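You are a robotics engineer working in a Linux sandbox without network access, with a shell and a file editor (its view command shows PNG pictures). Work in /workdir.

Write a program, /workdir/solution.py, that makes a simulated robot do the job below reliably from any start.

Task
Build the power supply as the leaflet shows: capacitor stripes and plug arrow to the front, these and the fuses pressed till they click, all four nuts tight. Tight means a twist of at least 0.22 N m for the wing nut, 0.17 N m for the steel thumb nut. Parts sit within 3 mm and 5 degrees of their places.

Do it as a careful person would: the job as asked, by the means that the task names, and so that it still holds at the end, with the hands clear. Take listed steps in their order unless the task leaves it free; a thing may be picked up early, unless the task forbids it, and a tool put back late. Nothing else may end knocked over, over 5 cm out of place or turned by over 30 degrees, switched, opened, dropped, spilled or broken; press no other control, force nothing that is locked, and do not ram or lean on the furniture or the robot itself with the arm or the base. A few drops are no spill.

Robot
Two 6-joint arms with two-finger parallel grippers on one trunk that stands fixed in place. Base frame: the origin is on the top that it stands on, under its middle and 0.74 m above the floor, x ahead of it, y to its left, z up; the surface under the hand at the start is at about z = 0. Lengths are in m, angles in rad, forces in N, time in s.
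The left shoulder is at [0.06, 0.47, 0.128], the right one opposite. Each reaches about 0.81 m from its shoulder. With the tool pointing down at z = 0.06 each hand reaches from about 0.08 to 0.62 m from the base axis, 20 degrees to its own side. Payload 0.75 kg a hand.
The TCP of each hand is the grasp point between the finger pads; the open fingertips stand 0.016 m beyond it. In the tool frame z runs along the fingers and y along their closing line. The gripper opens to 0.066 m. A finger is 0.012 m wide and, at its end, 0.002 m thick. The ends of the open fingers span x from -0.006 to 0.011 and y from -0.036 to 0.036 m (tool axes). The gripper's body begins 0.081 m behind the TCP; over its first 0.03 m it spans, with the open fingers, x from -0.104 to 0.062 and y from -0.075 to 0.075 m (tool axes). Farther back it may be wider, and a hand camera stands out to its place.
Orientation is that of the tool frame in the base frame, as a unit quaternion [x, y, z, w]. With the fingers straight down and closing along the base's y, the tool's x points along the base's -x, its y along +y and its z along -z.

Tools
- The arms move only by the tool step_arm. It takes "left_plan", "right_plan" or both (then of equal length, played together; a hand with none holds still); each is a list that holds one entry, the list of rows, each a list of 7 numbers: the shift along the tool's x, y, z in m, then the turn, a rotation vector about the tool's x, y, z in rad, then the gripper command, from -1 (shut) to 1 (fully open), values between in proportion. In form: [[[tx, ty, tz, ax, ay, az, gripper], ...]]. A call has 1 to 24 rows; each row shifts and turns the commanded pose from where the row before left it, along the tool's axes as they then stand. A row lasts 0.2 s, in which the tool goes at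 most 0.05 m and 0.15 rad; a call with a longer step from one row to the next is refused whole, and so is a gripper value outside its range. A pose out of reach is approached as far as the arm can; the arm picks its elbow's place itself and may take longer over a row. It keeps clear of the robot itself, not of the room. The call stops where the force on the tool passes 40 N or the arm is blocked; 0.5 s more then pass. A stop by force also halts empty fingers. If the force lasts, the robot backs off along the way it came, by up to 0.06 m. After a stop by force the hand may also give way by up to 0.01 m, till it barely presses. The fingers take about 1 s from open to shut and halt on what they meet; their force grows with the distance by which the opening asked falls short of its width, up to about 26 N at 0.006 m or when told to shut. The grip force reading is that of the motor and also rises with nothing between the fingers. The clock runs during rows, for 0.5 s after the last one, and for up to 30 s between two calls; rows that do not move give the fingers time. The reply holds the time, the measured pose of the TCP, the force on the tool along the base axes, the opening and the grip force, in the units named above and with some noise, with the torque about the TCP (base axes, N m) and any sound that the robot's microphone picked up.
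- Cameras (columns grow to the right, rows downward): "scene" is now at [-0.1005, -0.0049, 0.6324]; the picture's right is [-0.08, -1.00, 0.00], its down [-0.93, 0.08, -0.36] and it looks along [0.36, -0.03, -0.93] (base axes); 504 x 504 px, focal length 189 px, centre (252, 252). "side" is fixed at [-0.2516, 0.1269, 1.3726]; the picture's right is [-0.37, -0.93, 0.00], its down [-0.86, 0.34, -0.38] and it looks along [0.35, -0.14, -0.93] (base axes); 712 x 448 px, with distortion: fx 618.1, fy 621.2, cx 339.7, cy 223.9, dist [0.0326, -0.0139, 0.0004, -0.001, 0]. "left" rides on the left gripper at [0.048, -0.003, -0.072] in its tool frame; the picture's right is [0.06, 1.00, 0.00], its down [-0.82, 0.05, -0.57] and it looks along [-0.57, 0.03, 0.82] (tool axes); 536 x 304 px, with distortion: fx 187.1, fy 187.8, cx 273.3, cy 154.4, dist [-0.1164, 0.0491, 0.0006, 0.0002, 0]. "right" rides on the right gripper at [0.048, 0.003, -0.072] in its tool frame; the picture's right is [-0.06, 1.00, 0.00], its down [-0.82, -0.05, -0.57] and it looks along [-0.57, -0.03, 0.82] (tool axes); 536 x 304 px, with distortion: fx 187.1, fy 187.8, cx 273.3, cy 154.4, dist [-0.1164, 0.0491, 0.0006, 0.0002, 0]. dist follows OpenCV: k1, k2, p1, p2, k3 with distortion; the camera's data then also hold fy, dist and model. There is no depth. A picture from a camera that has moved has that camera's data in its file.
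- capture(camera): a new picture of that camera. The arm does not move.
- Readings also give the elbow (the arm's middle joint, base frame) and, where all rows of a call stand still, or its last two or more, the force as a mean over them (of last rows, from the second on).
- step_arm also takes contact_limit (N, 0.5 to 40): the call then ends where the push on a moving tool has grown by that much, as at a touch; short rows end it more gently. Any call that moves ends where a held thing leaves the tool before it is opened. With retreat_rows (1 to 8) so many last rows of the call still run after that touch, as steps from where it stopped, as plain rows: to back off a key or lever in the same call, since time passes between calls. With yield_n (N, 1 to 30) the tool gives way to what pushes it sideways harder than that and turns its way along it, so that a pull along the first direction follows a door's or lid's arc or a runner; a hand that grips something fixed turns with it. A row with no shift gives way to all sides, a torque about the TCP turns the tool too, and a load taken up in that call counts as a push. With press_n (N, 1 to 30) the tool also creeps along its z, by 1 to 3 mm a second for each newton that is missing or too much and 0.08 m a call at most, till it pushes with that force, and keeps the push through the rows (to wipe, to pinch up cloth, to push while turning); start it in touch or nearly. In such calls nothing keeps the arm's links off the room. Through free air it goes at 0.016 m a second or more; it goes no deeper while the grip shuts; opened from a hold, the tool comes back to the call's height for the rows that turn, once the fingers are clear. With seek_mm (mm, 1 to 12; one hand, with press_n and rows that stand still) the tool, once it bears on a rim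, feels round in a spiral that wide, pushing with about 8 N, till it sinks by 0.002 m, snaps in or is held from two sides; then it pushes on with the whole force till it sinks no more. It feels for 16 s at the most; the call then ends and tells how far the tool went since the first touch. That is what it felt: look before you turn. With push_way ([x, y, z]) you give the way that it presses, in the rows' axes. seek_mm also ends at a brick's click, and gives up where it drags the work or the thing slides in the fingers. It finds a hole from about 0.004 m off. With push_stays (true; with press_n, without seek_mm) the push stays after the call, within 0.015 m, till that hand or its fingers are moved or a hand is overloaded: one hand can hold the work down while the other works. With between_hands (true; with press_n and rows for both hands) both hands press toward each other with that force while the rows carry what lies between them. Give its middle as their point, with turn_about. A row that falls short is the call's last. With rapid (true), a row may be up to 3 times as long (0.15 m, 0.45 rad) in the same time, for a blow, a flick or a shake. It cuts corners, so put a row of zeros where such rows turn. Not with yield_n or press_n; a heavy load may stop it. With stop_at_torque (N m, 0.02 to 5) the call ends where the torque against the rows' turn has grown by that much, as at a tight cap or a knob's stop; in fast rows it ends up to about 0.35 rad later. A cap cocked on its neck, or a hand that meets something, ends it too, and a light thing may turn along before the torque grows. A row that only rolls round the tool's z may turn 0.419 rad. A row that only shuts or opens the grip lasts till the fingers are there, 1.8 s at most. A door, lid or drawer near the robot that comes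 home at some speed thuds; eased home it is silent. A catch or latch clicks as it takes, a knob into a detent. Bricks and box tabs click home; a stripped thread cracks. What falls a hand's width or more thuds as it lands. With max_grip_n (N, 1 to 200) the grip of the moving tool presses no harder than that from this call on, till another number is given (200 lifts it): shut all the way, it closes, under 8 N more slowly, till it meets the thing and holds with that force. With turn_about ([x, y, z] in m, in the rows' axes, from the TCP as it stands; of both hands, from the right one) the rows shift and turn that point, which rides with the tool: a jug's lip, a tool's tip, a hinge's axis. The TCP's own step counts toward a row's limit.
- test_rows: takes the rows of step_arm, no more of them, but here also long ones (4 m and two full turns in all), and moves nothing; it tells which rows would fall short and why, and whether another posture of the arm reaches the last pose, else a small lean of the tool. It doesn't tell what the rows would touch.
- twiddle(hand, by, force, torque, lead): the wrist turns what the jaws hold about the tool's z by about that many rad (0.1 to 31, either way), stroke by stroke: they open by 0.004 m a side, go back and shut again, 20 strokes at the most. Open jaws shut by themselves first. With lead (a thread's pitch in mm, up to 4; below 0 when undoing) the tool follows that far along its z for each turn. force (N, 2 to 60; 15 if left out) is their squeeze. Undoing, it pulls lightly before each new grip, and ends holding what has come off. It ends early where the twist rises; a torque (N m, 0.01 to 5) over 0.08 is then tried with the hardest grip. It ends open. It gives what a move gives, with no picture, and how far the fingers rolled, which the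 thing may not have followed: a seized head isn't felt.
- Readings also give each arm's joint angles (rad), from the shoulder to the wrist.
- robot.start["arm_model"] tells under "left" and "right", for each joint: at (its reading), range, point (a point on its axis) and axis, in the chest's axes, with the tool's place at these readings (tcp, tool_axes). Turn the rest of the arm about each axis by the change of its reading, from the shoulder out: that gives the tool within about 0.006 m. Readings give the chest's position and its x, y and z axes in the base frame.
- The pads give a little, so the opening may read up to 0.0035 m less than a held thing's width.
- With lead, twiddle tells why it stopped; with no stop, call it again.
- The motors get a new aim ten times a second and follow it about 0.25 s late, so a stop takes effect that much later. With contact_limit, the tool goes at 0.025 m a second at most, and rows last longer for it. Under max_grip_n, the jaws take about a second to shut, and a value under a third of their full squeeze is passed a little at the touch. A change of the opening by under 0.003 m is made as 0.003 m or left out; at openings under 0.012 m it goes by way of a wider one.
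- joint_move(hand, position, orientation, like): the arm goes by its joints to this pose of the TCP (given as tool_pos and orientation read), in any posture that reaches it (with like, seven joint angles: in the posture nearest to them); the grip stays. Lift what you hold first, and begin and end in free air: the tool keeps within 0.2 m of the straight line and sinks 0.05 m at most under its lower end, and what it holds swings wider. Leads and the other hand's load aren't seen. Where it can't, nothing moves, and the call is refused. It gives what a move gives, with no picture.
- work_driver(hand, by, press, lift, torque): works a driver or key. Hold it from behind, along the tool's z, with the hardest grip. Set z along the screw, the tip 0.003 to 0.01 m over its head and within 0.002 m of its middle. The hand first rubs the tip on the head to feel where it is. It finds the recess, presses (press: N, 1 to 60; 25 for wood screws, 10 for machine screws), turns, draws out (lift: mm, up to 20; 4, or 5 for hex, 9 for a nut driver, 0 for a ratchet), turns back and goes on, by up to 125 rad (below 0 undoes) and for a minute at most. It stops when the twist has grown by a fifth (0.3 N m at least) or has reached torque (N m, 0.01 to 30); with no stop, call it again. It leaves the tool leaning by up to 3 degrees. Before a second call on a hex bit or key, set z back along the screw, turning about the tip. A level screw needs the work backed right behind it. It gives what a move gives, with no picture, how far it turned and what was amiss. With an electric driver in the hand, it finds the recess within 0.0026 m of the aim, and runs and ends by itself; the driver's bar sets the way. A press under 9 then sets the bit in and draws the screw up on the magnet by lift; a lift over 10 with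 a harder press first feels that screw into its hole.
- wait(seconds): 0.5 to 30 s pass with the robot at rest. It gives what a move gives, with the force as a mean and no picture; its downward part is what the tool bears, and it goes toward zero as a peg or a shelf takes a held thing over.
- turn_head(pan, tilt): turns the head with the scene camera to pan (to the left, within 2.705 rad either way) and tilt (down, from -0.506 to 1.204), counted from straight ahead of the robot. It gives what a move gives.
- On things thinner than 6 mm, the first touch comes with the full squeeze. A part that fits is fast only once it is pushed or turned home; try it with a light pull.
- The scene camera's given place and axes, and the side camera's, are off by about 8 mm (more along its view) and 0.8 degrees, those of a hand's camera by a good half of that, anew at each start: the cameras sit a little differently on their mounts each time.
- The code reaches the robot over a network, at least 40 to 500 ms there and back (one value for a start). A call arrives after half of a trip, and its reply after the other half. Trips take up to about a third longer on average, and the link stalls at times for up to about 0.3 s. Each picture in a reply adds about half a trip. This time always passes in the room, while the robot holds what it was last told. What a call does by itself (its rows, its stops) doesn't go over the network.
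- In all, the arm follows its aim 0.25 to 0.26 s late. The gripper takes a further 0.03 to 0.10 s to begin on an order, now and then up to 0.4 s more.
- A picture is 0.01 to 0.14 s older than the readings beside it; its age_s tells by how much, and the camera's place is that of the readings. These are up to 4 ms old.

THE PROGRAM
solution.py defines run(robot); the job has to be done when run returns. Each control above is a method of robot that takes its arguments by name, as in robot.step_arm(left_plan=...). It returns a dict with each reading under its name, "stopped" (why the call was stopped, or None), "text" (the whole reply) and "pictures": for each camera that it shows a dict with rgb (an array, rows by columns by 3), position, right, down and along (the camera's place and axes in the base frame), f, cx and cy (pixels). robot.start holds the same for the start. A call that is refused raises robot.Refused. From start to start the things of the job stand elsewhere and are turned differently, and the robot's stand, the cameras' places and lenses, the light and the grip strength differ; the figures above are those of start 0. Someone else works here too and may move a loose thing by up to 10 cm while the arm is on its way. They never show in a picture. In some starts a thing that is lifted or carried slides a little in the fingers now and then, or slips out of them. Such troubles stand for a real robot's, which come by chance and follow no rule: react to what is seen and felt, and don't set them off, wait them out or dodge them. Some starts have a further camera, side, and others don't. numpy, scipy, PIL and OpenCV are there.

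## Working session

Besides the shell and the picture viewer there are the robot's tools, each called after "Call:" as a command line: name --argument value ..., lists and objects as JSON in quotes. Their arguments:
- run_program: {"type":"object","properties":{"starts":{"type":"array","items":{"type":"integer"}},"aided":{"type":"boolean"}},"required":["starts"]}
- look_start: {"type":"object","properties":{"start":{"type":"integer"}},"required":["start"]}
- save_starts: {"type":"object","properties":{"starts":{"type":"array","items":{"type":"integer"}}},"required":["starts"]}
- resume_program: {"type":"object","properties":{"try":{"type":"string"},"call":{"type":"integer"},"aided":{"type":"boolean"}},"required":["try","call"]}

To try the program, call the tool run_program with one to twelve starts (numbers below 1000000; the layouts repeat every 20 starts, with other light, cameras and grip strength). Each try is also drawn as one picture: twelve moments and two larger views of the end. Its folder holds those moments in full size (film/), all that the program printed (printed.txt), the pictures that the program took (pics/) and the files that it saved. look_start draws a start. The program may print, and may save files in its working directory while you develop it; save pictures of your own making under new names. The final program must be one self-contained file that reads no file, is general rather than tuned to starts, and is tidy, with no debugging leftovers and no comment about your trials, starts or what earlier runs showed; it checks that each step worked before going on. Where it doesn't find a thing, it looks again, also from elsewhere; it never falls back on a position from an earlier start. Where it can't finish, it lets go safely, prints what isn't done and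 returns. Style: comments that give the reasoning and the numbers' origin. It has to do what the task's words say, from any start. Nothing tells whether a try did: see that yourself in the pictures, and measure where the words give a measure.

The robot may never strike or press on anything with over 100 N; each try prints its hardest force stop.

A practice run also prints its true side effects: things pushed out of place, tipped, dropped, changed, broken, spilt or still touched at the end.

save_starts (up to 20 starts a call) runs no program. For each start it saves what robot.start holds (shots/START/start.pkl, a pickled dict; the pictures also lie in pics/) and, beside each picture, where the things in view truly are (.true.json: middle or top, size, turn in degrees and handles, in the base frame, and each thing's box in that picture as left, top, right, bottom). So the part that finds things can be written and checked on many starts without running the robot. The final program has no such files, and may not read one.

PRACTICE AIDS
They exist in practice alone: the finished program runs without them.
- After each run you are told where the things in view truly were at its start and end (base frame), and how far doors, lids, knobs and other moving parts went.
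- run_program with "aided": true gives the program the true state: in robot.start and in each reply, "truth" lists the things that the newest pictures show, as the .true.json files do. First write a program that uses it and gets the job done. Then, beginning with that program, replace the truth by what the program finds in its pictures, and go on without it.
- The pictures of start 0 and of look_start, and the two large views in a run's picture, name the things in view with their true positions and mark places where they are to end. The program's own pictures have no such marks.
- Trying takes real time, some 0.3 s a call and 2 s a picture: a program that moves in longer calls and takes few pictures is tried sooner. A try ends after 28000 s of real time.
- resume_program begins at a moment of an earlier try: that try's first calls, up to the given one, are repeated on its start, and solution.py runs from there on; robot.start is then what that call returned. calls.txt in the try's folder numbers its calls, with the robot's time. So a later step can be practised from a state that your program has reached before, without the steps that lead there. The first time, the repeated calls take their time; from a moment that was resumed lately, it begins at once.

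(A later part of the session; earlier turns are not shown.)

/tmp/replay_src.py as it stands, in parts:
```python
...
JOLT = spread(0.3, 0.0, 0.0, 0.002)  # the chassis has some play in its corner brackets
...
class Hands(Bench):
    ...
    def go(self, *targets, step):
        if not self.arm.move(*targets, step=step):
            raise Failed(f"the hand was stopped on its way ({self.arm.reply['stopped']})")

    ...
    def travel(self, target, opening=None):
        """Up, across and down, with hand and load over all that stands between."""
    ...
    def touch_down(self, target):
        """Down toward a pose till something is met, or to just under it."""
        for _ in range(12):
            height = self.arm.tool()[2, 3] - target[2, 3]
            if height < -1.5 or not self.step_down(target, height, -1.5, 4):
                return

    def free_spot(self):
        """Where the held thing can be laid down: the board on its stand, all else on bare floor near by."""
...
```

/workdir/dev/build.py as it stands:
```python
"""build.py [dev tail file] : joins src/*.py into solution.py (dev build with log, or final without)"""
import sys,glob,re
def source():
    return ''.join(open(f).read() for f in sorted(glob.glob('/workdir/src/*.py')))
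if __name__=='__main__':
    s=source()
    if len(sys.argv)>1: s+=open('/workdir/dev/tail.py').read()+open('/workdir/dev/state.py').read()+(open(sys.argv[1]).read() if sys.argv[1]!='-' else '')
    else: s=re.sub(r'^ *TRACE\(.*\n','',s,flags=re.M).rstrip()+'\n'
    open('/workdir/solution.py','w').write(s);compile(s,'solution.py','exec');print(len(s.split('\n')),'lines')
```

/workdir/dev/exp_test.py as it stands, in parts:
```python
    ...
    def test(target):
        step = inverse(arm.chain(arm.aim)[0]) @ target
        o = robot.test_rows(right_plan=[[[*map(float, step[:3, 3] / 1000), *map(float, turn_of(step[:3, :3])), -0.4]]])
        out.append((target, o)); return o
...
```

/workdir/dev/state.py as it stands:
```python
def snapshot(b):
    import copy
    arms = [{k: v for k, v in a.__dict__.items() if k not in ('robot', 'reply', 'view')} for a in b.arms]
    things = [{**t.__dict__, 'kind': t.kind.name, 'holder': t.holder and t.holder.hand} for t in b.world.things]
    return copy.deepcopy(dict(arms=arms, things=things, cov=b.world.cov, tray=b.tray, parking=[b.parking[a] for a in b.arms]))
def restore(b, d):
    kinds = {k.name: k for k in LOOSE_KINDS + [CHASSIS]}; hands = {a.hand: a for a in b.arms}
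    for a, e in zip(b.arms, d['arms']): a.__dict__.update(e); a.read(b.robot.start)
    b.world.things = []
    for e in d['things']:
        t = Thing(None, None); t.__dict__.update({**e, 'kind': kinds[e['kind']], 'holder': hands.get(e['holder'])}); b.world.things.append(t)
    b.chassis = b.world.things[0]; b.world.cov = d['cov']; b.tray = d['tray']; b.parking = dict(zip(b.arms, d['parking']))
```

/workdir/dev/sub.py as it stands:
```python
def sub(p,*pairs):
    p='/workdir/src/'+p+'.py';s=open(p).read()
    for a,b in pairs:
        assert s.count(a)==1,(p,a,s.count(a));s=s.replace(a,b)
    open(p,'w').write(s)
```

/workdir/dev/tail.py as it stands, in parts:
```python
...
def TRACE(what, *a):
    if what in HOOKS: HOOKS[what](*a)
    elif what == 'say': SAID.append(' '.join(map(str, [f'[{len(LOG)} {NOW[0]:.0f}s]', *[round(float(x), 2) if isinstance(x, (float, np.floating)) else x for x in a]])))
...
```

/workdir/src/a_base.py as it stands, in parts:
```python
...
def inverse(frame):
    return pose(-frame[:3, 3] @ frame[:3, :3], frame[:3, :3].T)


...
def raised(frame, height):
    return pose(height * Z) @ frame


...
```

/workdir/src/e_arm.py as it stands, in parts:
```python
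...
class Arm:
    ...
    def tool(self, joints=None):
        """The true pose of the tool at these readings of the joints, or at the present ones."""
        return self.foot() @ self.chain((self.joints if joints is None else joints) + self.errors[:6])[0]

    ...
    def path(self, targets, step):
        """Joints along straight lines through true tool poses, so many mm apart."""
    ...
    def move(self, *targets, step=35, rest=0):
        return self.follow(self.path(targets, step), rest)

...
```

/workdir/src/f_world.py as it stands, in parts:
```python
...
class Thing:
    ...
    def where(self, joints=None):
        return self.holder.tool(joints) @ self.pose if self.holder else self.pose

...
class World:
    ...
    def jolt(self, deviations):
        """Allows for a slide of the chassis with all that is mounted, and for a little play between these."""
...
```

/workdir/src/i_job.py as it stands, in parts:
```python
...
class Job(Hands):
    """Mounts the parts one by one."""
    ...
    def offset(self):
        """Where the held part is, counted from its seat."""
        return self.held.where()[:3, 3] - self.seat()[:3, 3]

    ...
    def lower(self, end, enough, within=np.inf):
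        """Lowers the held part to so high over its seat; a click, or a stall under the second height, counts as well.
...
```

```bash
cd /workdir && cat > /tmp/e.py <<'EOF'
import sys;sys.path.insert(0,'dev')
from sub import sub
sub('e_arm',
('''    def wound(self):''','''    def tugs(self):
        """Whether the tool pulls at something. On the way up through free air, friction reads as 1 to 5 N."""
        return self.force[2] - min(self.push, 0) < -6.0

    def wound(self):'''))
sub('h_hands',
('''    def let_go(self, frame):''','''    def comes_up(self):
        """Tries the held thing with a light pull, about 10 N. If it is fast, the hand comes back down."""
        start = self.arm.tool()
        self.arm.move(raised(start, 6), step=2.5)
        fast = self.arm.tugs()
        TRACE('say', '  pull', self.arm.force[2], self.arm.tool()[2, 3] - start[2, 3])
        if fast:
            self.arm.move(start, step=2.5)
            self.world.jolt(JOLT)
        return not fast

    def let_go(self, frame):'''),
('''            target = self.free_spot() @ inverse(thing.pose)
            self.go(raised(arm.tool(), 15), step=4)
            self.travel(raised(target, 25))
            self.touch_down(target)
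            self.let_go(thing.where())
''','''            if self.comes_up():  # what is stuck is left there, or the chassis would come along
                target = self.free_spot() @ inverse(thing.pose)
                self.go(raised(arm.tool(), 10), step=4)
                self.travel(raised(target, 25))
                self.touch_down(target)
            self.let_go(thing.where())
'''))
sub('i_job',
('''            self.lower(-3, 7.6)  # till it rests: 4.5 to 6 mm over its seat, or a little more on its chamfer
''','''            # It rests 4.7 to 6.9 mm over its seat, on the thread's start or its chamfer, give or take 1.3.
            self.lower(-3, 8.2)
'''),
('''            if free and self.offset()[2] < 6.3:  # lower than it could lie on the bolt's end
''','''            # It has caught if it is well under the bolt's end; in doubt, a pull tells.
            if free and (self.offset()[2] < self.seats[0].entry - 1 or not self.comes_up()):
'''))
EOF
python3 /tmp/e.py && cat > dev/exp_pull.py <<'EOF'

_start_nut = Job.start_nut
def start_nut(self, nut):
    _start_nut(self, nut)
    if self.comes_up():
        TRACE('say', 'PULL SAYS FREE')
        self.arm.move(raised(self.arm.tool(), -6), step=2.5)
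Job.start_nut = start_nut
EOF
sed -n '/def start_nut/,/def regrip/p' src/i_job.py; python3 dev/build.py dev/exp_pull.py; export OMP_NUM_THREADS=1 OPENBLAS_NUM_THREADS=1; ls runs/013_start3; (timeout 500 python3 dev/mock.py 1 0.2 2>&1 | tail -4)
```

```text
    def start_nut(self, nut):
        """Sets a nut on its thread and gives it a first stroke under a light push."""
        arm = self.arm
        self.bring(nut)
        for _ in range(4):
            # It rests 4.7 to 6.9 mm over its seat, on the thread's start or its chamfer, give or take 1.3.
            self.lower(-3, 8.2)
            arm.move(self.target(self.offset()[2] - 2))
            start = arm.wound()
            free = arm.roll(STROKE[1] - start, stop_at_torque=SNUG)
            TRACE('say', '  first stroke', free, self.offset(), arm.torque[2], arm.opening, arm.force.round())
            self.check_grip()
            # It has caught if it is well under the bolt's end; in doubt, a pull tells.
            if free and (self.offset()[2] < self.seats[0].entry - 1 or not self.comes_up()):
                self.world.put(nut, raised(self.seat(), self.offset()[2]), JUST_PLACED)
                self.held, nut.mounted = None, True
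                return
            arm.roll(start - arm.wound())
            self.lift(6)
        raise Failed(f"the {nut.kind.name} did not catch its thread")

    def regrip(self, nut, limit, ahead):
1880 lines
calls.txt
film.png
log.pkl
printed.txt
said.txt
solution.py
Trying again: the capacitor did not click
Trying again: the fingers missed the capacitor
The power supply is built.
end 961 1588.700000000123 21
```

```bash
cd /workdir && cat > /tmp/e.py <<'EOF'
import sys;sys.path.insert(0,'dev')
from sub import sub
sub('i_job',
('''            # It rests 4.7 to 6.9 mm over its seat, on the thread's start or its chamfer, give or take 1.3.
''','''            # It rests on the thread's start (4.9 or 6.1 mm up) or on the chamfer (6.9), give or take 1.3.
'''),
('''            # It has caught if it is well under the bolt's end; in doubt, a pull tells.
            if free and (self.offset()[2] < self.seats[0].entry - 1 or not self.comes_up()):
''','''            # It has caught if it is now well under the chamfer; in doubt, a pull tells.
            if free and (self.offset()[2] < 6.0 or not self.comes_up()):
'''))
EOF
python3 /tmp/e.py && python3 dev/build.py dev/exp_pull.py && rm -rf keep/src_021 && cp -r src keep/src_021
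```

```text
1880 lines
```

Call:
run_program --starts '[62,64,65,66,67,68,69,70,71,72,73,74]'

```text
start 62: the program ran to its end; ended at 1194 s after 738 calls; force stops 0; side effects: none; picture: runs/021_start62/film.png
truly, at the start (base frame, m): red rubber pad middle [0.327, 0.235, 0.016], turned -90.0 degrees; ring transformer middle [0.203, 0.24, 0.019], turned -90.0 degrees; clamp disc middle [0.32, 0.323, 0.016], turned -90.0 degrees; red rubber pad middle [0.327, 0.153, 0.016], turned -90.0 degrees; ring transformer middle [0.203, 0.153, 0.019], turned -90.0 degrees; clamp disc middle [0.21, 0.323, 0.016], turned -90.0 degrees; white spacer middle [0.28, -0.175, 0.012], turned -90.0 degrees; white spacer middle [0.235, -0.175, 0.012], turned -90.0 degrees; white spacer middle [0.28, -0.223, 0.012], turned -90.0 degrees; white spacer middle [0.235, -0.223, 0.012], turned -90.0 degrees; regulator board middle [0.307, -0.33, 0.031], turned -90.0 degrees; wing nut middle [0.268, 0.277, 0.014], turned -78.0 degrees; wing nut middle [0.268, 0.195, 0.014], turned -103.0 degrees; steel thumb nut middle [0.185, -0.173, 0.012], turned -90.0 degrees; steel thumb nut middle [0.185, -0.227, 0.012], turned -90.0 degrees; blue capacitor middle [0.337, -0.173, 0.025], turned -55.0 degrees
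truly, at the end (base frame, m): red rubber pad middle [0.229, 0.057, 0.015], turned -90.0 degrees; ring transformer middle [0.302, 0.056, 0.031], turned -91.0 degrees; clamp disc middle [0.23, 0.057, 0.046], turned -89.0 degrees; red rubber pad middle [0.303, 0.056, 0.015], turned -90.0 degrees; ring transformer middle [0.228, 0.057, 0.031], turned -90.0 degrees; clamp disc middle [0.302, 0.057, 0.046], turned -90.0 degrees; white spacer middle [0.213, -0.002, 0.021], turned -43.0 degrees; white spacer middle [0.319, -0.107, 0.021], turned -90.0 degrees; white spacer middle [0.213, -0.107, 0.021], turned -90.0 degrees; white spacer middle [0.319, -0.001, 0.021], turned -90.0 degrees; regulator board middle [0.267, -0.055, 0.044], turned -90.0 degrees; wing nut middle [0.303, 0.056, 0.056], turned 62.0 degrees; wing nut middle [0.229, 0.056, 0.056], turned -113.0 degrees; steel thumb nut middle [0.319, -0.108, 0.037], turned 87.0 degrees; steel thumb nut middle [0.213, -0.002, 0.037], turned 112.0 degrees; blue capacitor middle [0.297, -0.033, 0.05], turned -90.0 degrees
Trying again: the hand was stopped on its way (stopped in row 8 (right hand): the held thing left the tool; the commanded pose is now the measured one)
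The power supply is built.
end 738 1194.0 43

start 64: the program ran to its end; ended at 1269 s after 757 calls; force stops 0; side effects: none; picture: runs/021_start64/film.png
truly, at the start (base frame, m): red rubber pad middle [0.327, 0.235, 0.016], turned -90.0 degrees; ring transformer middle [0.203, 0.24, 0.019], turned -90.0 degrees; clamp disc middle [0.32, 0.323, 0.016], turned -90.0 degrees; red rubber pad middle [0.327, 0.153, 0.016], turned -90.0 degrees; ring transformer middle [0.203, 0.153, 0.019], turned -90.0 degrees; clamp disc middle [0.21, 0.323, 0.016], turned -90.0 degrees; white spacer middle [0.28, -0.175, 0.012], turned -90.0 degrees; white spacer middle [0.235, -0.175, 0.012], turned -90.0 degrees; white spacer middle [0.28, -0.223, 0.012], turned -90.0 degrees; white spacer middle [0.235, -0.223, 0.012], turned -90.0 degrees; regulator board middle [0.307, -0.33, 0.031], turned -90.0 degrees; wing nut middle [0.268, 0.277, 0.014], turned -78.0 degrees; wing nut middle [0.268, 0.195, 0.014], turned -103.0 degrees; steel thumb nut middle [0.185, -0.173, 0.012], turned -90.0 degrees; steel thumb nut middle [0.185, -0.227, 0.012], turned -90.0 degrees; blue capacitor middle [0.337, -0.173, 0.025], turned -55.0 degrees
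truly, at the end (base frame, m): red rubber pad middle [0.302, 0.055, 0.015], turned -84.0 degrees; ring transformer middle [0.227, 0.056, 0.031], turned -90.0 degrees; clamp disc middle [0.228, 0.056, 0.046], turned -90.0 degrees; red rubber pad middle [0.228, 0.055, 0.015], turned -90.0 degrees; ring transformer middle [0.301, 0.055, 0.031], turned -44.0 degrees; clamp disc middle [0.301, 0.055, 0.046], turned -77.0 degrees; white spacer middle [0.212, -0.003, 0.021], turned -106.0 degrees; white spacer middle [0.211, -0.109, 0.021], turned -90.0 degrees; white spacer middle [0.318, -0.002, 0.021], turned -90.0 degrees; white spacer middle [0.318, -0.108, 0.021], turned -89.0 degrees; regulator board middle [0.265, -0.056, 0.044], turned -90.0 degrees; wing nut middle [0.302, 0.056, 0.056], turned 66.0 degrees; wing nut middle [0.228, 0.056, 0.056], turned -126.0 degrees; steel thumb nut middle [0.318, -0.108, 0.037], turned -150.0 degrees; steel thumb nut middle [0.212, -0.002, 0.037], turned 117.0 degrees; blue capacitor middle [0.295, -0.034, 0.05], turned -91.0 degrees
Trying again: the transformer is no longer where it was
The power supply is built.
end 757 1268.8 43

start 65: the program ran to its end; ended at 1052 s after 715 calls; force stops 0; side effects: none; picture: runs/021_start65/film.png
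truly, at the start (base frame, m): red rubber pad middle [0.327, 0.235, 0.016], turned -90.0 degrees; ring transformer middle [0.203, 0.24, 0.019], turned -90.0 degrees; clamp disc middle [0.32, 0.323, 0.016], turned -90.0 degrees; red rubber pad middle [0.327, 0.153, 0.016], turned -90.0 degrees; ring transformer middle [0.203, 0.153, 0.019], turned -90.0 degrees; clamp disc middle [0.21, 0.323, 0.016], turned -90.0 degrees; white spacer middle [0.28, -0.175, 0.012], turned -90.0 degrees; white spacer middle [0.235, -0.175, 0.012], turned -90.0 degrees; white spacer middle [0.28, -0.223, 0.012], turned -90.0 degrees; white spacer middle [0.235, -0.223, 0.012], turned -90.0 degrees; regulator board middle [0.307, -0.33, 0.031], turned -90.0 degrees; wing nut middle [0.268, 0.277, 0.014], turned -78.0 degrees; wing nut middle [0.268, 0.195, 0.014], turned -103.0 degrees; steel thumb nut middle [0.185, -0.173, 0.012], turned -90.0 degrees; steel thumb nut middle [0.185, -0.227, 0.012], turned -90.0 degrees; blue capacitor middle [0.337, -0.173, 0.025], turned -55.0 degrees
truly, at the end (base frame, m): red rubber pad middle [0.302, 0.057, 0.015], turned -89.0 degrees; ring transformer middle [0.229, 0.056, 0.031], turned -89.0 degrees; clamp disc middle [0.229, 0.056, 0.046], turned -89.0 degrees; red rubber pad middle [0.229, 0.057, 0.015], turned -82.0 degrees; ring transformer middle [0.301, 0.056, 0.031], turned -89.0 degrees; clamp disc middle [0.301, 0.057, 0.046], turned -74.0 degrees; white spacer middle [0.212, -0.002, 0.021], turned -104.0 degrees; white spacer middle [0.319, -0.107, 0.021], turned -85.0 degrees; white spacer middle [0.318, -0.002, 0.021], turned -102.0 degrees; white spacer middle [0.213, -0.108, 0.021], turned -68.0 degrees; regulator board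 middle [0.266, -0.056, 0.044], turned -90.0 degrees; wing nut middle [0.302, 0.056, 0.056], turned 77.0 degrees; wing nut middle [0.228, 0.056, 0.056], turned -122.0 degrees; steel thumb nut middle [0.319, -0.108, 0.037], turned 99.0 degrees; steel thumb nut middle [0.212, -0.002, 0.037], turned 117.0 degrees; blue capacitor middle [0.296, -0.078, 0.05], turned -90.0 degrees
The power supply is built.
end 715 1051.7 41

start 66: the program ran to its end; ended at 1014 s after 684 calls; force stops 0; side effects: none; picture: runs/021_start66/film.png
truly, at the start (base frame, m): red rubber pad middle [0.327, 0.235, 0.016], turned -90.0 degrees; ring transformer middle [0.203, 0.24, 0.019], turned -90.0 degrees; clamp disc middle [0.32, 0.323, 0.016], turned -90.0 degrees; red rubber pad middle [0.327, 0.153, 0.016], turned -90.0 degrees; ring transformer middle [0.203, 0.153, 0.019], turned -90.0 degrees; clamp disc middle [0.21, 0.323, 0.016], turned -90.0 degrees; white spacer middle [0.28, -0.175, 0.012], turned -90.0 degrees; white spacer middle [0.235, -0.175, 0.012], turned -90.0 degrees; white spacer middle [0.28, -0.223, 0.012], turned -90.0 degrees; white spacer middle [0.235, -0.223, 0.012], turned -90.0 degrees; regulator board middle [0.307, -0.33, 0.031], turned -90.0 degrees; wing nut middle [0.268, 0.277, 0.014], turned -78.0 degrees; wing nut middle [0.268, 0.195, 0.014], turned -103.0 degrees; steel thumb nut middle [0.185, -0.173, 0.012], turned -90.0 degrees; steel thumb nut middle [0.185, -0.227, 0.012], turned -90.0 degrees; blue capacitor middle [0.337, -0.173, 0.025], turned -55.0 degrees
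truly, at the end (base frame, m): red rubber pad middle [0.229, 0.057, 0.015], turned -89.0 degrees; ring transformer middle [0.302, 0.058, 0.031], turned -90.0 degrees; clamp disc middle [0.23, 0.056, 0.046], turned -119.0 degrees; red rubber pad middle [0.302, 0.057, 0.015], turned -89.0 degrees; ring transformer middle [0.229, 0.056, 0.031], turned -89.0 degrees; clamp disc middle [0.302, 0.057, 0.046], turned -89.0 degrees; white spacer middle [0.213, -0.107, 0.021], turned -89.0 degrees; white spacer middle [0.319, -0.107, 0.021], turned -89.0 degrees; white spacer middle [0.213, -0.001, 0.021], turned -104.0 degrees; white spacer middle [0.318, -0.002, 0.021], turned -104.0 degrees; regulator board middle [0.267, -0.054, 0.044], turned -90.0 degrees; wing nut middle [0.303, 0.057, 0.056], turned 73.0 degrees; wing nut middle [0.229, 0.056, 0.056], turned -110.0 degrees; steel thumb nut middle [0.319, -0.107, 0.037], turned 97.0 degrees; steel thumb nut middle [0.213, -0.002, 0.037], turned 116.0 degrees; blue capacitor middle [0.297, -0.076, 0.05], turned -89.0 degrees
The power supply is built.
end 684 1014.3 40

start 67: the program ran to its end; ended at 1194 s after 710 calls; force stops 0; side effects: none; picture: runs/021_start67/film.png
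truly, at the start (base frame, m): red rubber pad middle [0.327, 0.235, 0.016], turned -90.0 degrees; ring transformer middle [0.203, 0.24, 0.019], turned -90.0 degrees; clamp disc middle [0.32, 0.323, 0.016], turned -90.0 degrees; red rubber pad middle [0.327, 0.153, 0.016], turned -90.0 degrees; ring transformer middle [0.203, 0.153, 0.019], turned -90.0 degrees; clamp disc middle [0.21, 0.323, 0.016], turned -90.0 degrees; white spacer middle [0.28, -0.175, 0.012], turned -90.0 degrees; white spacer middle [0.235, -0.175, 0.012], turned -90.0 degrees; white spacer middle [0.28, -0.223, 0.012], turned -90.0 degrees; white spacer middle [0.235, -0.223, 0.012], turned -90.0 degrees; regulator board middle [0.307, -0.33, 0.031], turned -90.0 degrees; wing nut middle [0.268, 0.277, 0.014], turned -78.0 degrees; wing nut middle [0.268, 0.195, 0.014], turned -103.0 degrees; steel thumb nut middle [0.185, -0.173, 0.012], turned -90.0 degrees; steel thumb nut middle [0.185, -0.227, 0.012], turned -90.0 degrees; blue capacitor middle [0.337, -0.173, 0.025], turned -55.0 degrees
truly, at the end (base frame, m): red rubber pad middle [0.302, 0.057, 0.015], turned -91.0 degrees; ring transformer middle [0.302, 0.056, 0.031], turned -90.0 degrees; clamp disc middle [0.302, 0.056, 0.046], turned -90.0 degrees; red rubber pad middle [0.228, 0.057, 0.015], turned -91.0 degrees; ring transformer middle [0.228, 0.057, 0.031], turned -90.0 degrees; clamp disc middle [0.229, 0.056, 0.046], turned -90.0 degrees; white spacer middle [0.318, -0.002, 0.021], turned -90.0 degrees; white spacer middle [0.212, -0.108, 0.021], turned -90.0 degrees; white spacer middle [0.212, -0.001, 0.021], turned -105.0 degrees; white spacer middle [0.318, -0.107, 0.021], turned -90.0 degrees; regulator board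 middle [0.264, -0.055, 0.044], turned -90.0 degrees; wing nut middle [0.302, 0.056, 0.056], turned 77.0 degrees; wing nut middle [0.228, 0.057, 0.056], turned -112.0 degrees; steel thumb nut middle [0.318, -0.108, 0.037], turned 117.0 degrees; steel thumb nut middle [0.212, -0.001, 0.037], turned 132.0 degrees; blue capacitor middle [0.294, -0.033, 0.05], turned -91.0 degrees
Trying again: the capacitor is no longer where it was
The power supply is built.
end 710 1193.4 48

start 68: the program ran to its end; ended at 1214 s after 706 calls; force stops 0; side effects: none; picture: runs/021_start68/film.png
truly, at the start (base frame, m): red rubber pad middle [0.327, 0.235, 0.016], turned -90.0 degrees; ring transformer middle [0.203, 0.24, 0.019], turned -90.0 degrees; clamp disc middle [0.32, 0.323, 0.016], turned -90.0 degrees; red rubber pad middle [0.327, 0.153, 0.016], turned -90.0 degrees; ring transformer middle [0.203, 0.153, 0.019], turned -90.0 degrees; clamp disc middle [0.21, 0.323, 0.016], turned -90.0 degrees; white spacer middle [0.28, -0.175, 0.012], turned -90.0 degrees; white spacer middle [0.235, -0.175, 0.012], turned -90.0 degrees; white spacer middle [0.28, -0.223, 0.012], turned -90.0 degrees; white spacer middle [0.235, -0.223, 0.012], turned -90.0 degrees; regulator board middle [0.307, -0.33, 0.031], turned -90.0 degrees; wing nut middle [0.268, 0.277, 0.014], turned -78.0 degrees; wing nut middle [0.268, 0.195, 0.014], turned -103.0 degrees; steel thumb nut middle [0.185, -0.173, 0.012], turned -90.0 degrees; steel thumb nut middle [0.185, -0.227, 0.012], turned -90.0 degrees; blue capacitor middle [0.337, -0.173, 0.025], turned -55.0 degrees
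truly, at the end (base frame, m): red rubber pad middle [0.228, 0.055, 0.015], turned -91.0 degrees; ring transformer middle [0.301, 0.055, 0.031], turned -91.0 degrees; clamp disc middle [0.229, 0.056, 0.046], turned -91.0 degrees; red rubber pad middle [0.301, 0.056, 0.015], turned -91.0 degrees; ring transformer middle [0.228, 0.055, 0.031], turned -91.0 degrees; clamp disc middle [0.301, 0.056, 0.046], turned -91.0 degrees; white spacer middle [0.318, -0.003, 0.021], turned -75.0 degrees; white spacer middle [0.211, -0.108, 0.021], turned -90.0 degrees; white spacer middle [0.212, -0.002, 0.021], turned -106.0 degrees; white spacer middle [0.317, -0.109, 0.021], turned -91.0 degrees; regulator board middle [0.265, -0.056, 0.044], turned -90.0 degrees; wing nut middle [0.302, 0.056, 0.056], turned 80.0 degrees; wing nut middle [0.228, 0.056, 0.056], turned -116.0 degrees; steel thumb nut middle [0.212, -0.002, 0.037], turned 116.0 degrees; steel thumb nut middle [0.318, -0.108, 0.037], turned 101.0 degrees; blue capacitor middle [0.295, -0.078, 0.05], turned -90.0 degrees
The power supply is built.
end 706 1213.9 40

start 69: the program ran to its end; ended at 1336 s after 717 calls; force stops 0; side effects: none; picture: runs/021_start69/film.png
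truly, at the start (base frame, m): red rubber pad middle [0.327, 0.235, 0.016], turned -90.0 degrees; ring transformer middle [0.203, 0.24, 0.019], turned -90.0 degrees; clamp disc middle [0.32, 0.323, 0.016], turned -90.0 degrees; red rubber pad middle [0.327, 0.153, 0.016], turned -90.0 degrees; ring transformer middle [0.203, 0.153, 0.019], turned -90.0 degrees; clamp disc middle [0.21, 0.323, 0.016], turned -90.0 degrees; white spacer middle [0.28, -0.175, 0.012], turned -90.0 degrees; white spacer middle [0.235, -0.175, 0.012], turned -90.0 degrees; white spacer middle [0.28, -0.223, 0.012], turned -90.0 degrees; white spacer middle [0.235, -0.223, 0.012], turned -90.0 degrees; regulator board middle [0.307, -0.33, 0.031], turned -90.0 degrees; wing nut middle [0.268, 0.277, 0.014], turned -78.0 degrees; wing nut middle [0.268, 0.195, 0.014], turned -103.0 degrees; steel thumb nut middle [0.185, -0.173, 0.012], turned -90.0 degrees; steel thumb nut middle [0.185, -0.227, 0.012], turned -90.0 degrees; blue capacitor middle [0.337, -0.173, 0.025], turned -55.0 degrees
truly, at the end (base frame, m): red rubber pad middle [0.302, 0.056, 0.015], turned -89.0 degrees; ring transformer middle [0.228, 0.056, 0.031], turned -89.0 degrees; clamp disc middle [0.301, 0.056, 0.046], turned -90.0 degrees; red rubber pad middle [0.229, 0.056, 0.015], turned -89.0 degrees; ring transformer middle [0.301, 0.057, 0.031], turned -89.0 degrees; clamp disc middle [0.229, 0.056, 0.046], turned -90.0 degrees; white spacer middle [0.319, -0.108, 0.021], turned -90.0 degrees; white spacer middle [0.213, -0.108, 0.021], turned -89.0 degrees; white spacer middle [0.319, -0.001, 0.021], turned -75.0 degrees; white spacer middle [0.213, -0.003, 0.021], turned -105.0 degrees; regulator board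 middle [0.266, -0.055, 0.044], turned -90.0 degrees; wing nut middle [0.302, 0.056, 0.056], turned 80.0 degrees; wing nut middle [0.228, 0.056, 0.056], turned -111.0 degrees; steel thumb nut middle [0.212, -0.002, 0.037], turned 118.0 degrees; steel thumb nut middle [0.319, -0.108, 0.037], turned 98.0 degrees; blue capacitor middle [0.296, -0.077, 0.05], turned -90.0 degrees
The power supply is built.
end 717 1335.3 42

start 70: the program ran to its end; ended at 1059 s after 715 calls; force stops 0; side effects: none; picture: runs/021_start70/film.png
truly, at the start (base frame, m): red rubber pad middle [0.327, 0.235, 0.016], turned -90.0 degrees; ring transformer middle [0.203, 0.24, 0.019], turned -90.0 degrees; clamp disc middle [0.32, 0.323, 0.016], turned -90.0 degrees; red rubber pad middle [0.327, 0.153, 0.016], turned -90.0 degrees; ring transformer middle [0.203, 0.153, 0.019], turned -90.0 degrees; clamp disc middle [0.21, 0.323, 0.016], turned -90.0 degrees; white spacer middle [0.28, -0.175, 0.012], turned -90.0 degrees; white spacer middle [0.235, -0.175, 0.012], turned -90.0 degrees; white spacer middle [0.28, -0.223, 0.012], turned -90.0 degrees; white spacer middle [0.235, -0.223, 0.012], turned -90.0 degrees; regulator board middle [0.307, -0.33, 0.031], turned -90.0 degrees; wing nut middle [0.268, 0.277, 0.014], turned -78.0 degrees; wing nut middle [0.268, 0.195, 0.014], turned -103.0 degrees; steel thumb nut middle [0.185, -0.173, 0.012], turned -90.0 degrees; steel thumb nut middle [0.185, -0.227, 0.012], turned -90.0 degrees; blue capacitor middle [0.337, -0.173, 0.025], turned -55.0 degrees
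truly, at the end (base frame, m): red rubber pad middle [0.302, 0.056, 0.015], turned -90.0 degrees; ring transformer middle [0.301, 0.057, 0.031], turned -90.0 degrees; clamp disc middle [0.302, 0.056, 0.046], turned -120.0 degrees; red rubber pad middle [0.229, 0.056, 0.015], turned -90.0 degrees; ring transformer middle [0.229, 0.056, 0.031], turned -90.0 degrees; clamp disc middle [0.229, 0.056, 0.046], turned -90.0 degrees; white spacer middle [0.317, -0.108, 0.021], turned -90.0 degrees; white spacer middle [0.212, -0.001, 0.021], turned -105.0 degrees; white spacer middle [0.318, -0.002, 0.021], turned -75.0 degrees; white spacer middle [0.212, -0.107, 0.021], turned -90.0 degrees; regulator board middle [0.266, -0.055, 0.044], turned -90.0 degrees; wing nut middle [0.302, 0.056, 0.056], turned 67.0 degrees; wing nut middle [0.228, 0.056, 0.056], turned -110.0 degrees; steel thumb nut middle [0.318, -0.108, 0.037], turned 94.0 degrees; steel thumb nut middle [0.212, -0.002, 0.037], turned 120.0 degrees; blue capacitor middle [0.296, -0.077, 0.05], turned -90.0 degrees
The power supply is built.
end 715 1058.5 39

start 71: the program ran to its end; ended at 1063 s after 720 calls; force stops 0; side effects: none; picture: runs/021_start71/film.png
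truly, at the start (base frame, m): red rubber pad middle [0.327, 0.235, 0.016], turned -90.0 degrees; ring transformer middle [0.203, 0.24, 0.019], turned -90.0 degrees; clamp disc middle [0.32, 0.323, 0.016], turned -90.0 degrees; red rubber pad middle [0.327, 0.153, 0.016], turned -90.0 degrees; ring transformer middle [0.203, 0.153, 0.019], turned -90.0 degrees; clamp disc middle [0.21, 0.323, 0.016], turned -90.0 degrees; white spacer middle [0.28, -0.175, 0.012], turned -90.0 degrees; white spacer middle [0.235, -0.175, 0.012], turned -90.0 degrees; white spacer middle [0.28, -0.223, 0.012], turned -90.0 degrees; white spacer middle [0.235, -0.223, 0.012], turned -90.0 degrees; regulator board middle [0.307, -0.33, 0.031], turned -90.0 degrees; wing nut middle [0.268, 0.277, 0.014], turned -78.0 degrees; wing nut middle [0.268, 0.195, 0.014], turned -103.0 degrees; steel thumb nut middle [0.185, -0.173, 0.012], turned -90.0 degrees; steel thumb nut middle [0.185, -0.227, 0.012], turned -90.0 degrees; blue capacitor middle [0.337, -0.173, 0.025], turned -55.0 degrees
truly, at the end (base frame, m): red rubber pad middle [0.303, 0.056, 0.015], turned -90.0 degrees; ring transformer middle [0.302, 0.055, 0.031], turned -91.0 degrees; clamp disc middle [0.229, 0.056, 0.046], turned -90.0 degrees; red rubber pad middle [0.229, 0.056, 0.015], turned -90.0 degrees; ring transformer middle [0.23, 0.056, 0.031], turned -91.0 degrees; clamp disc middle [0.303, 0.056, 0.046], turned -94.0 degrees; white spacer middle [0.319, -0.107, 0.021], turned -91.0 degrees; white spacer middle [0.319, -0.001, 0.021], turned -75.0 degrees; white spacer middle [0.213, -0.001, 0.021], turned -105.0 degrees; white spacer middle [0.213, -0.107, 0.021], turned -90.0 degrees; regulator board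 middle [0.266, -0.055, 0.044], turned -90.0 degrees; wing nut middle [0.303, 0.056, 0.056], turned 66.0 degrees; wing nut middle [0.229, 0.056, 0.056], turned -115.0 degrees; steel thumb nut middle [0.319, -0.108, 0.037], turned 124.0 degrees; steel thumb nut middle [0.213, -0.002, 0.037], turned 131.0 degrees; blue capacitor middle [0.296, -0.077, 0.05], turned -90.0 degrees
Trying again: the capacitor is no longer where it was
The power supply is built.
end 720 1063.2 48

start 72: the program ran to its end; ended at 1027 s after 698 calls; force stops 0; side effects: none; picture: runs/021_start72/film.png
truly, at the start (base frame, m): red rubber pad middle [0.327, 0.235, 0.016], turned -90.0 degrees; ring transformer middle [0.203, 0.24, 0.019], turned -90.0 degrees; clamp disc middle [0.32, 0.323, 0.016], turned -90.0 degrees; red rubber pad middle [0.327, 0.153, 0.016], turned -90.0 degrees; ring transformer middle [0.203, 0.153, 0.019], turned -90.0 degrees; clamp disc middle [0.21, 0.323, 0.016], turned -90.0 degrees; white spacer middle [0.28, -0.175, 0.012], turned -90.0 degrees; white spacer middle [0.235, -0.175, 0.012], turned -90.0 degrees; white spacer middle [0.28, -0.223, 0.012], turned -90.0 degrees; white spacer middle [0.235, -0.223, 0.012], turned -90.0 degrees; regulator board middle [0.307, -0.33, 0.031], turned -90.0 degrees; wing nut middle [0.268, 0.277, 0.014], turned -78.0 degrees; wing nut middle [0.268, 0.195, 0.014], turned -103.0 degrees; steel thumb nut middle [0.185, -0.173, 0.012], turned -90.0 degrees; steel thumb nut middle [0.185, -0.227, 0.012], turned -90.0 degrees; blue capacitor middle [0.337, -0.173, 0.025], turned -55.0 degrees
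truly, at the end (base frame, m): red rubber pad middle [0.229, 0.057, 0.015], turned -89.0 degrees; ring transformer middle [0.229, 0.057, 0.031], turned -89.0 degrees; clamp disc middle [0.301, 0.057, 0.046], turned -89.0 degrees; red rubber pad middle [0.302, 0.057, 0.015], turned -90.0 degrees; ring transformer middle [0.302, 0.057, 0.031], turned -90.0 degrees; clamp disc middle [0.228, 0.057, 0.046], turned -83.0 degrees; white spacer middle [0.213, -0.108, 0.021], turned -89.0 degrees; white spacer middle [0.318, -0.001, 0.021], turned -90.0 degrees; white spacer middle [0.319, -0.107, 0.021], turned -90.0 degrees; white spacer middle [0.212, -0.002, 0.021], turned -73.0 degrees; regulator board middle [0.265, -0.055, 0.044], turned -90.0 degrees; wing nut middle [0.302, 0.057, 0.056], turned 79.0 degrees; wing nut middle [0.228, 0.057, 0.056], turned -115.0 degrees; steel thumb nut middle [0.319, -0.107, 0.037], turned 96.0 degrees; steel thumb nut middle [0.212, -0.001, 0.037], turned 116.0 degrees; blue capacitor middle [0.295, -0.077, 0.05], turned -91.0 degrees
The power supply is built.
end 698 1027.2 39

start 73: the program ran to its end; ended at 1073 s after 754 calls; force stops 1, the hardest at 43 N; side effects: none; picture: runs/021_start73/film.png
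truly, at the start (base frame, m): red rubber pad middle [0.327, 0.235, 0.016], turned -90.0 degrees; ring transformer middle [0.203, 0.24, 0.019], turned -90.0 degrees; clamp disc middle [0.32, 0.323, 0.016], turned -90.0 degrees; red rubber pad middle [0.327, 0.153, 0.016], turned -90.0 degrees; ring transformer middle [0.203, 0.153, 0.019], turned -90.0 degrees; clamp disc middle [0.21, 0.323, 0.016], turned -90.0 degrees; white spacer middle [0.28, -0.175, 0.012], turned -90.0 degrees; white spacer middle [0.235, -0.175, 0.012], turned -90.0 degrees; white spacer middle [0.28, -0.223, 0.012], turned -90.0 degrees; white spacer middle [0.235, -0.223, 0.012], turned -90.0 degrees; regulator board middle [0.307, -0.33, 0.031], turned -90.0 degrees; wing nut middle [0.268, 0.277, 0.014], turned -78.0 degrees; wing nut middle [0.268, 0.195, 0.014], turned -103.0 degrees; steel thumb nut middle [0.185, -0.173, 0.012], turned -90.0 degrees; steel thumb nut middle [0.185, -0.227, 0.012], turned -90.0 degrees; blue capacitor middle [0.337, -0.173, 0.025], turned -55.0 degrees
truly, at the end (base frame, m): red rubber pad middle [0.301, 0.057, 0.015], turned -90.0 degrees; ring transformer middle [0.229, 0.057, 0.031], turned -91.0 degrees; clamp disc middle [0.229, 0.056, 0.046], turned -90.0 degrees; red rubber pad middle [0.229, 0.057, 0.015], turned -90.0 degrees; ring transformer middle [0.302, 0.057, 0.031], turned -91.0 degrees; clamp disc middle [0.301, 0.057, 0.046], turned -77.0 degrees; white spacer middle [0.318, -0.108, 0.021], turned -90.0 degrees; white spacer middle [0.212, -0.106, 0.021], turned -85.0 degrees; white spacer middle [0.212, -0.002, 0.021], turned -91.0 degrees; white spacer middle [0.318, -0.002, 0.021], turned -75.0 degrees; regulator board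 middle [0.266, -0.054, 0.044], turned -90.0 degrees; wing nut middle [0.302, 0.057, 0.056], turned 84.0 degrees; wing nut middle [0.228, 0.057, 0.056], turned -114.0 degrees; steel thumb nut middle [0.212, -0.001, 0.037], turned 78.0 degrees; steel thumb nut middle [0.318, -0.107, 0.037], turned 106.0 degrees; blue capacitor middle [0.296, -0.076, 0.05], turned -90.0 degrees
Trying again: the fuse did not click
The power supply is built.
end 754 1073.1 42

start 74: the program ran to its end; ended at 1042 s after 702 calls; force stops 0; side effects: none; picture: runs/021_start74/film.png
truly, at the start (base frame, m): red rubber pad middle [0.327, 0.235, 0.016], turned -90.0 degrees; ring transformer middle [0.203, 0.24, 0.019], turned -90.0 degrees; clamp disc middle [0.32, 0.323, 0.016], turned -90.0 degrees; red rubber pad middle [0.327, 0.153, 0.016], turned -90.0 degrees; ring transformer middle [0.203, 0.153, 0.019], turned -90.0 degrees; clamp disc middle [0.21, 0.323, 0.016], turned -90.0 degrees; white spacer middle [0.28, -0.175, 0.012], turned -90.0 degrees; white spacer middle [0.235, -0.175, 0.012], turned -90.0 degrees; white spacer middle [0.28, -0.223, 0.012], turned -90.0 degrees; white spacer middle [0.235, -0.223, 0.012], turned -90.0 degrees; regulator board middle [0.307, -0.33, 0.031], turned -90.0 degrees; wing nut middle [0.268, 0.277, 0.014], turned -78.0 degrees; wing nut middle [0.268, 0.195, 0.014], turned -103.0 degrees; steel thumb nut middle [0.185, -0.173, 0.012], turned -90.0 degrees; steel thumb nut middle [0.185, -0.227, 0.012], turned -90.0 degrees; blue capacitor middle [0.337, -0.173, 0.025], turned -55.0 degrees
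truly, at the end (base frame, m): red rubber pad middle [0.228, 0.056, 0.015], turned -90.0 degrees; ring transformer middle [0.301, 0.055, 0.031], turned -90.0 degrees; clamp disc middle [0.229, 0.056, 0.046], turned -90.0 degrees; red rubber pad middle [0.302, 0.056, 0.015], turned -90.0 degrees; ring transformer middle [0.228, 0.056, 0.031], turned -90.0 degrees; clamp disc middle [0.301, 0.056, 0.046], turned -45.0 degrees; white spacer middle [0.319, -0.108, 0.021], turned -90.0 degrees; white spacer middle [0.212, -0.108, 0.021], turned -90.0 degrees; white spacer middle [0.212, -0.002, 0.021], turned -105.0 degrees; white spacer middle [0.319, -0.002, 0.021], turned -75.0 degrees; regulator board middle [0.265, -0.055, 0.044], turned -90.0 degrees; wing nut middle [0.302, 0.056, 0.056], turned 66.0 degrees; wing nut middle [0.228, 0.056, 0.056], turned -117.0 degrees; steel thumb nut middle [0.318, -0.108, 0.037], turned 110.0 degrees; steel thumb nut middle [0.212, -0.002, 0.037], turned 116.0 degrees; blue capacitor middle [0.295, -0.077, 0.05], turned -90.0 degrees
The power supply is built.
end 702 1041.8 41
```

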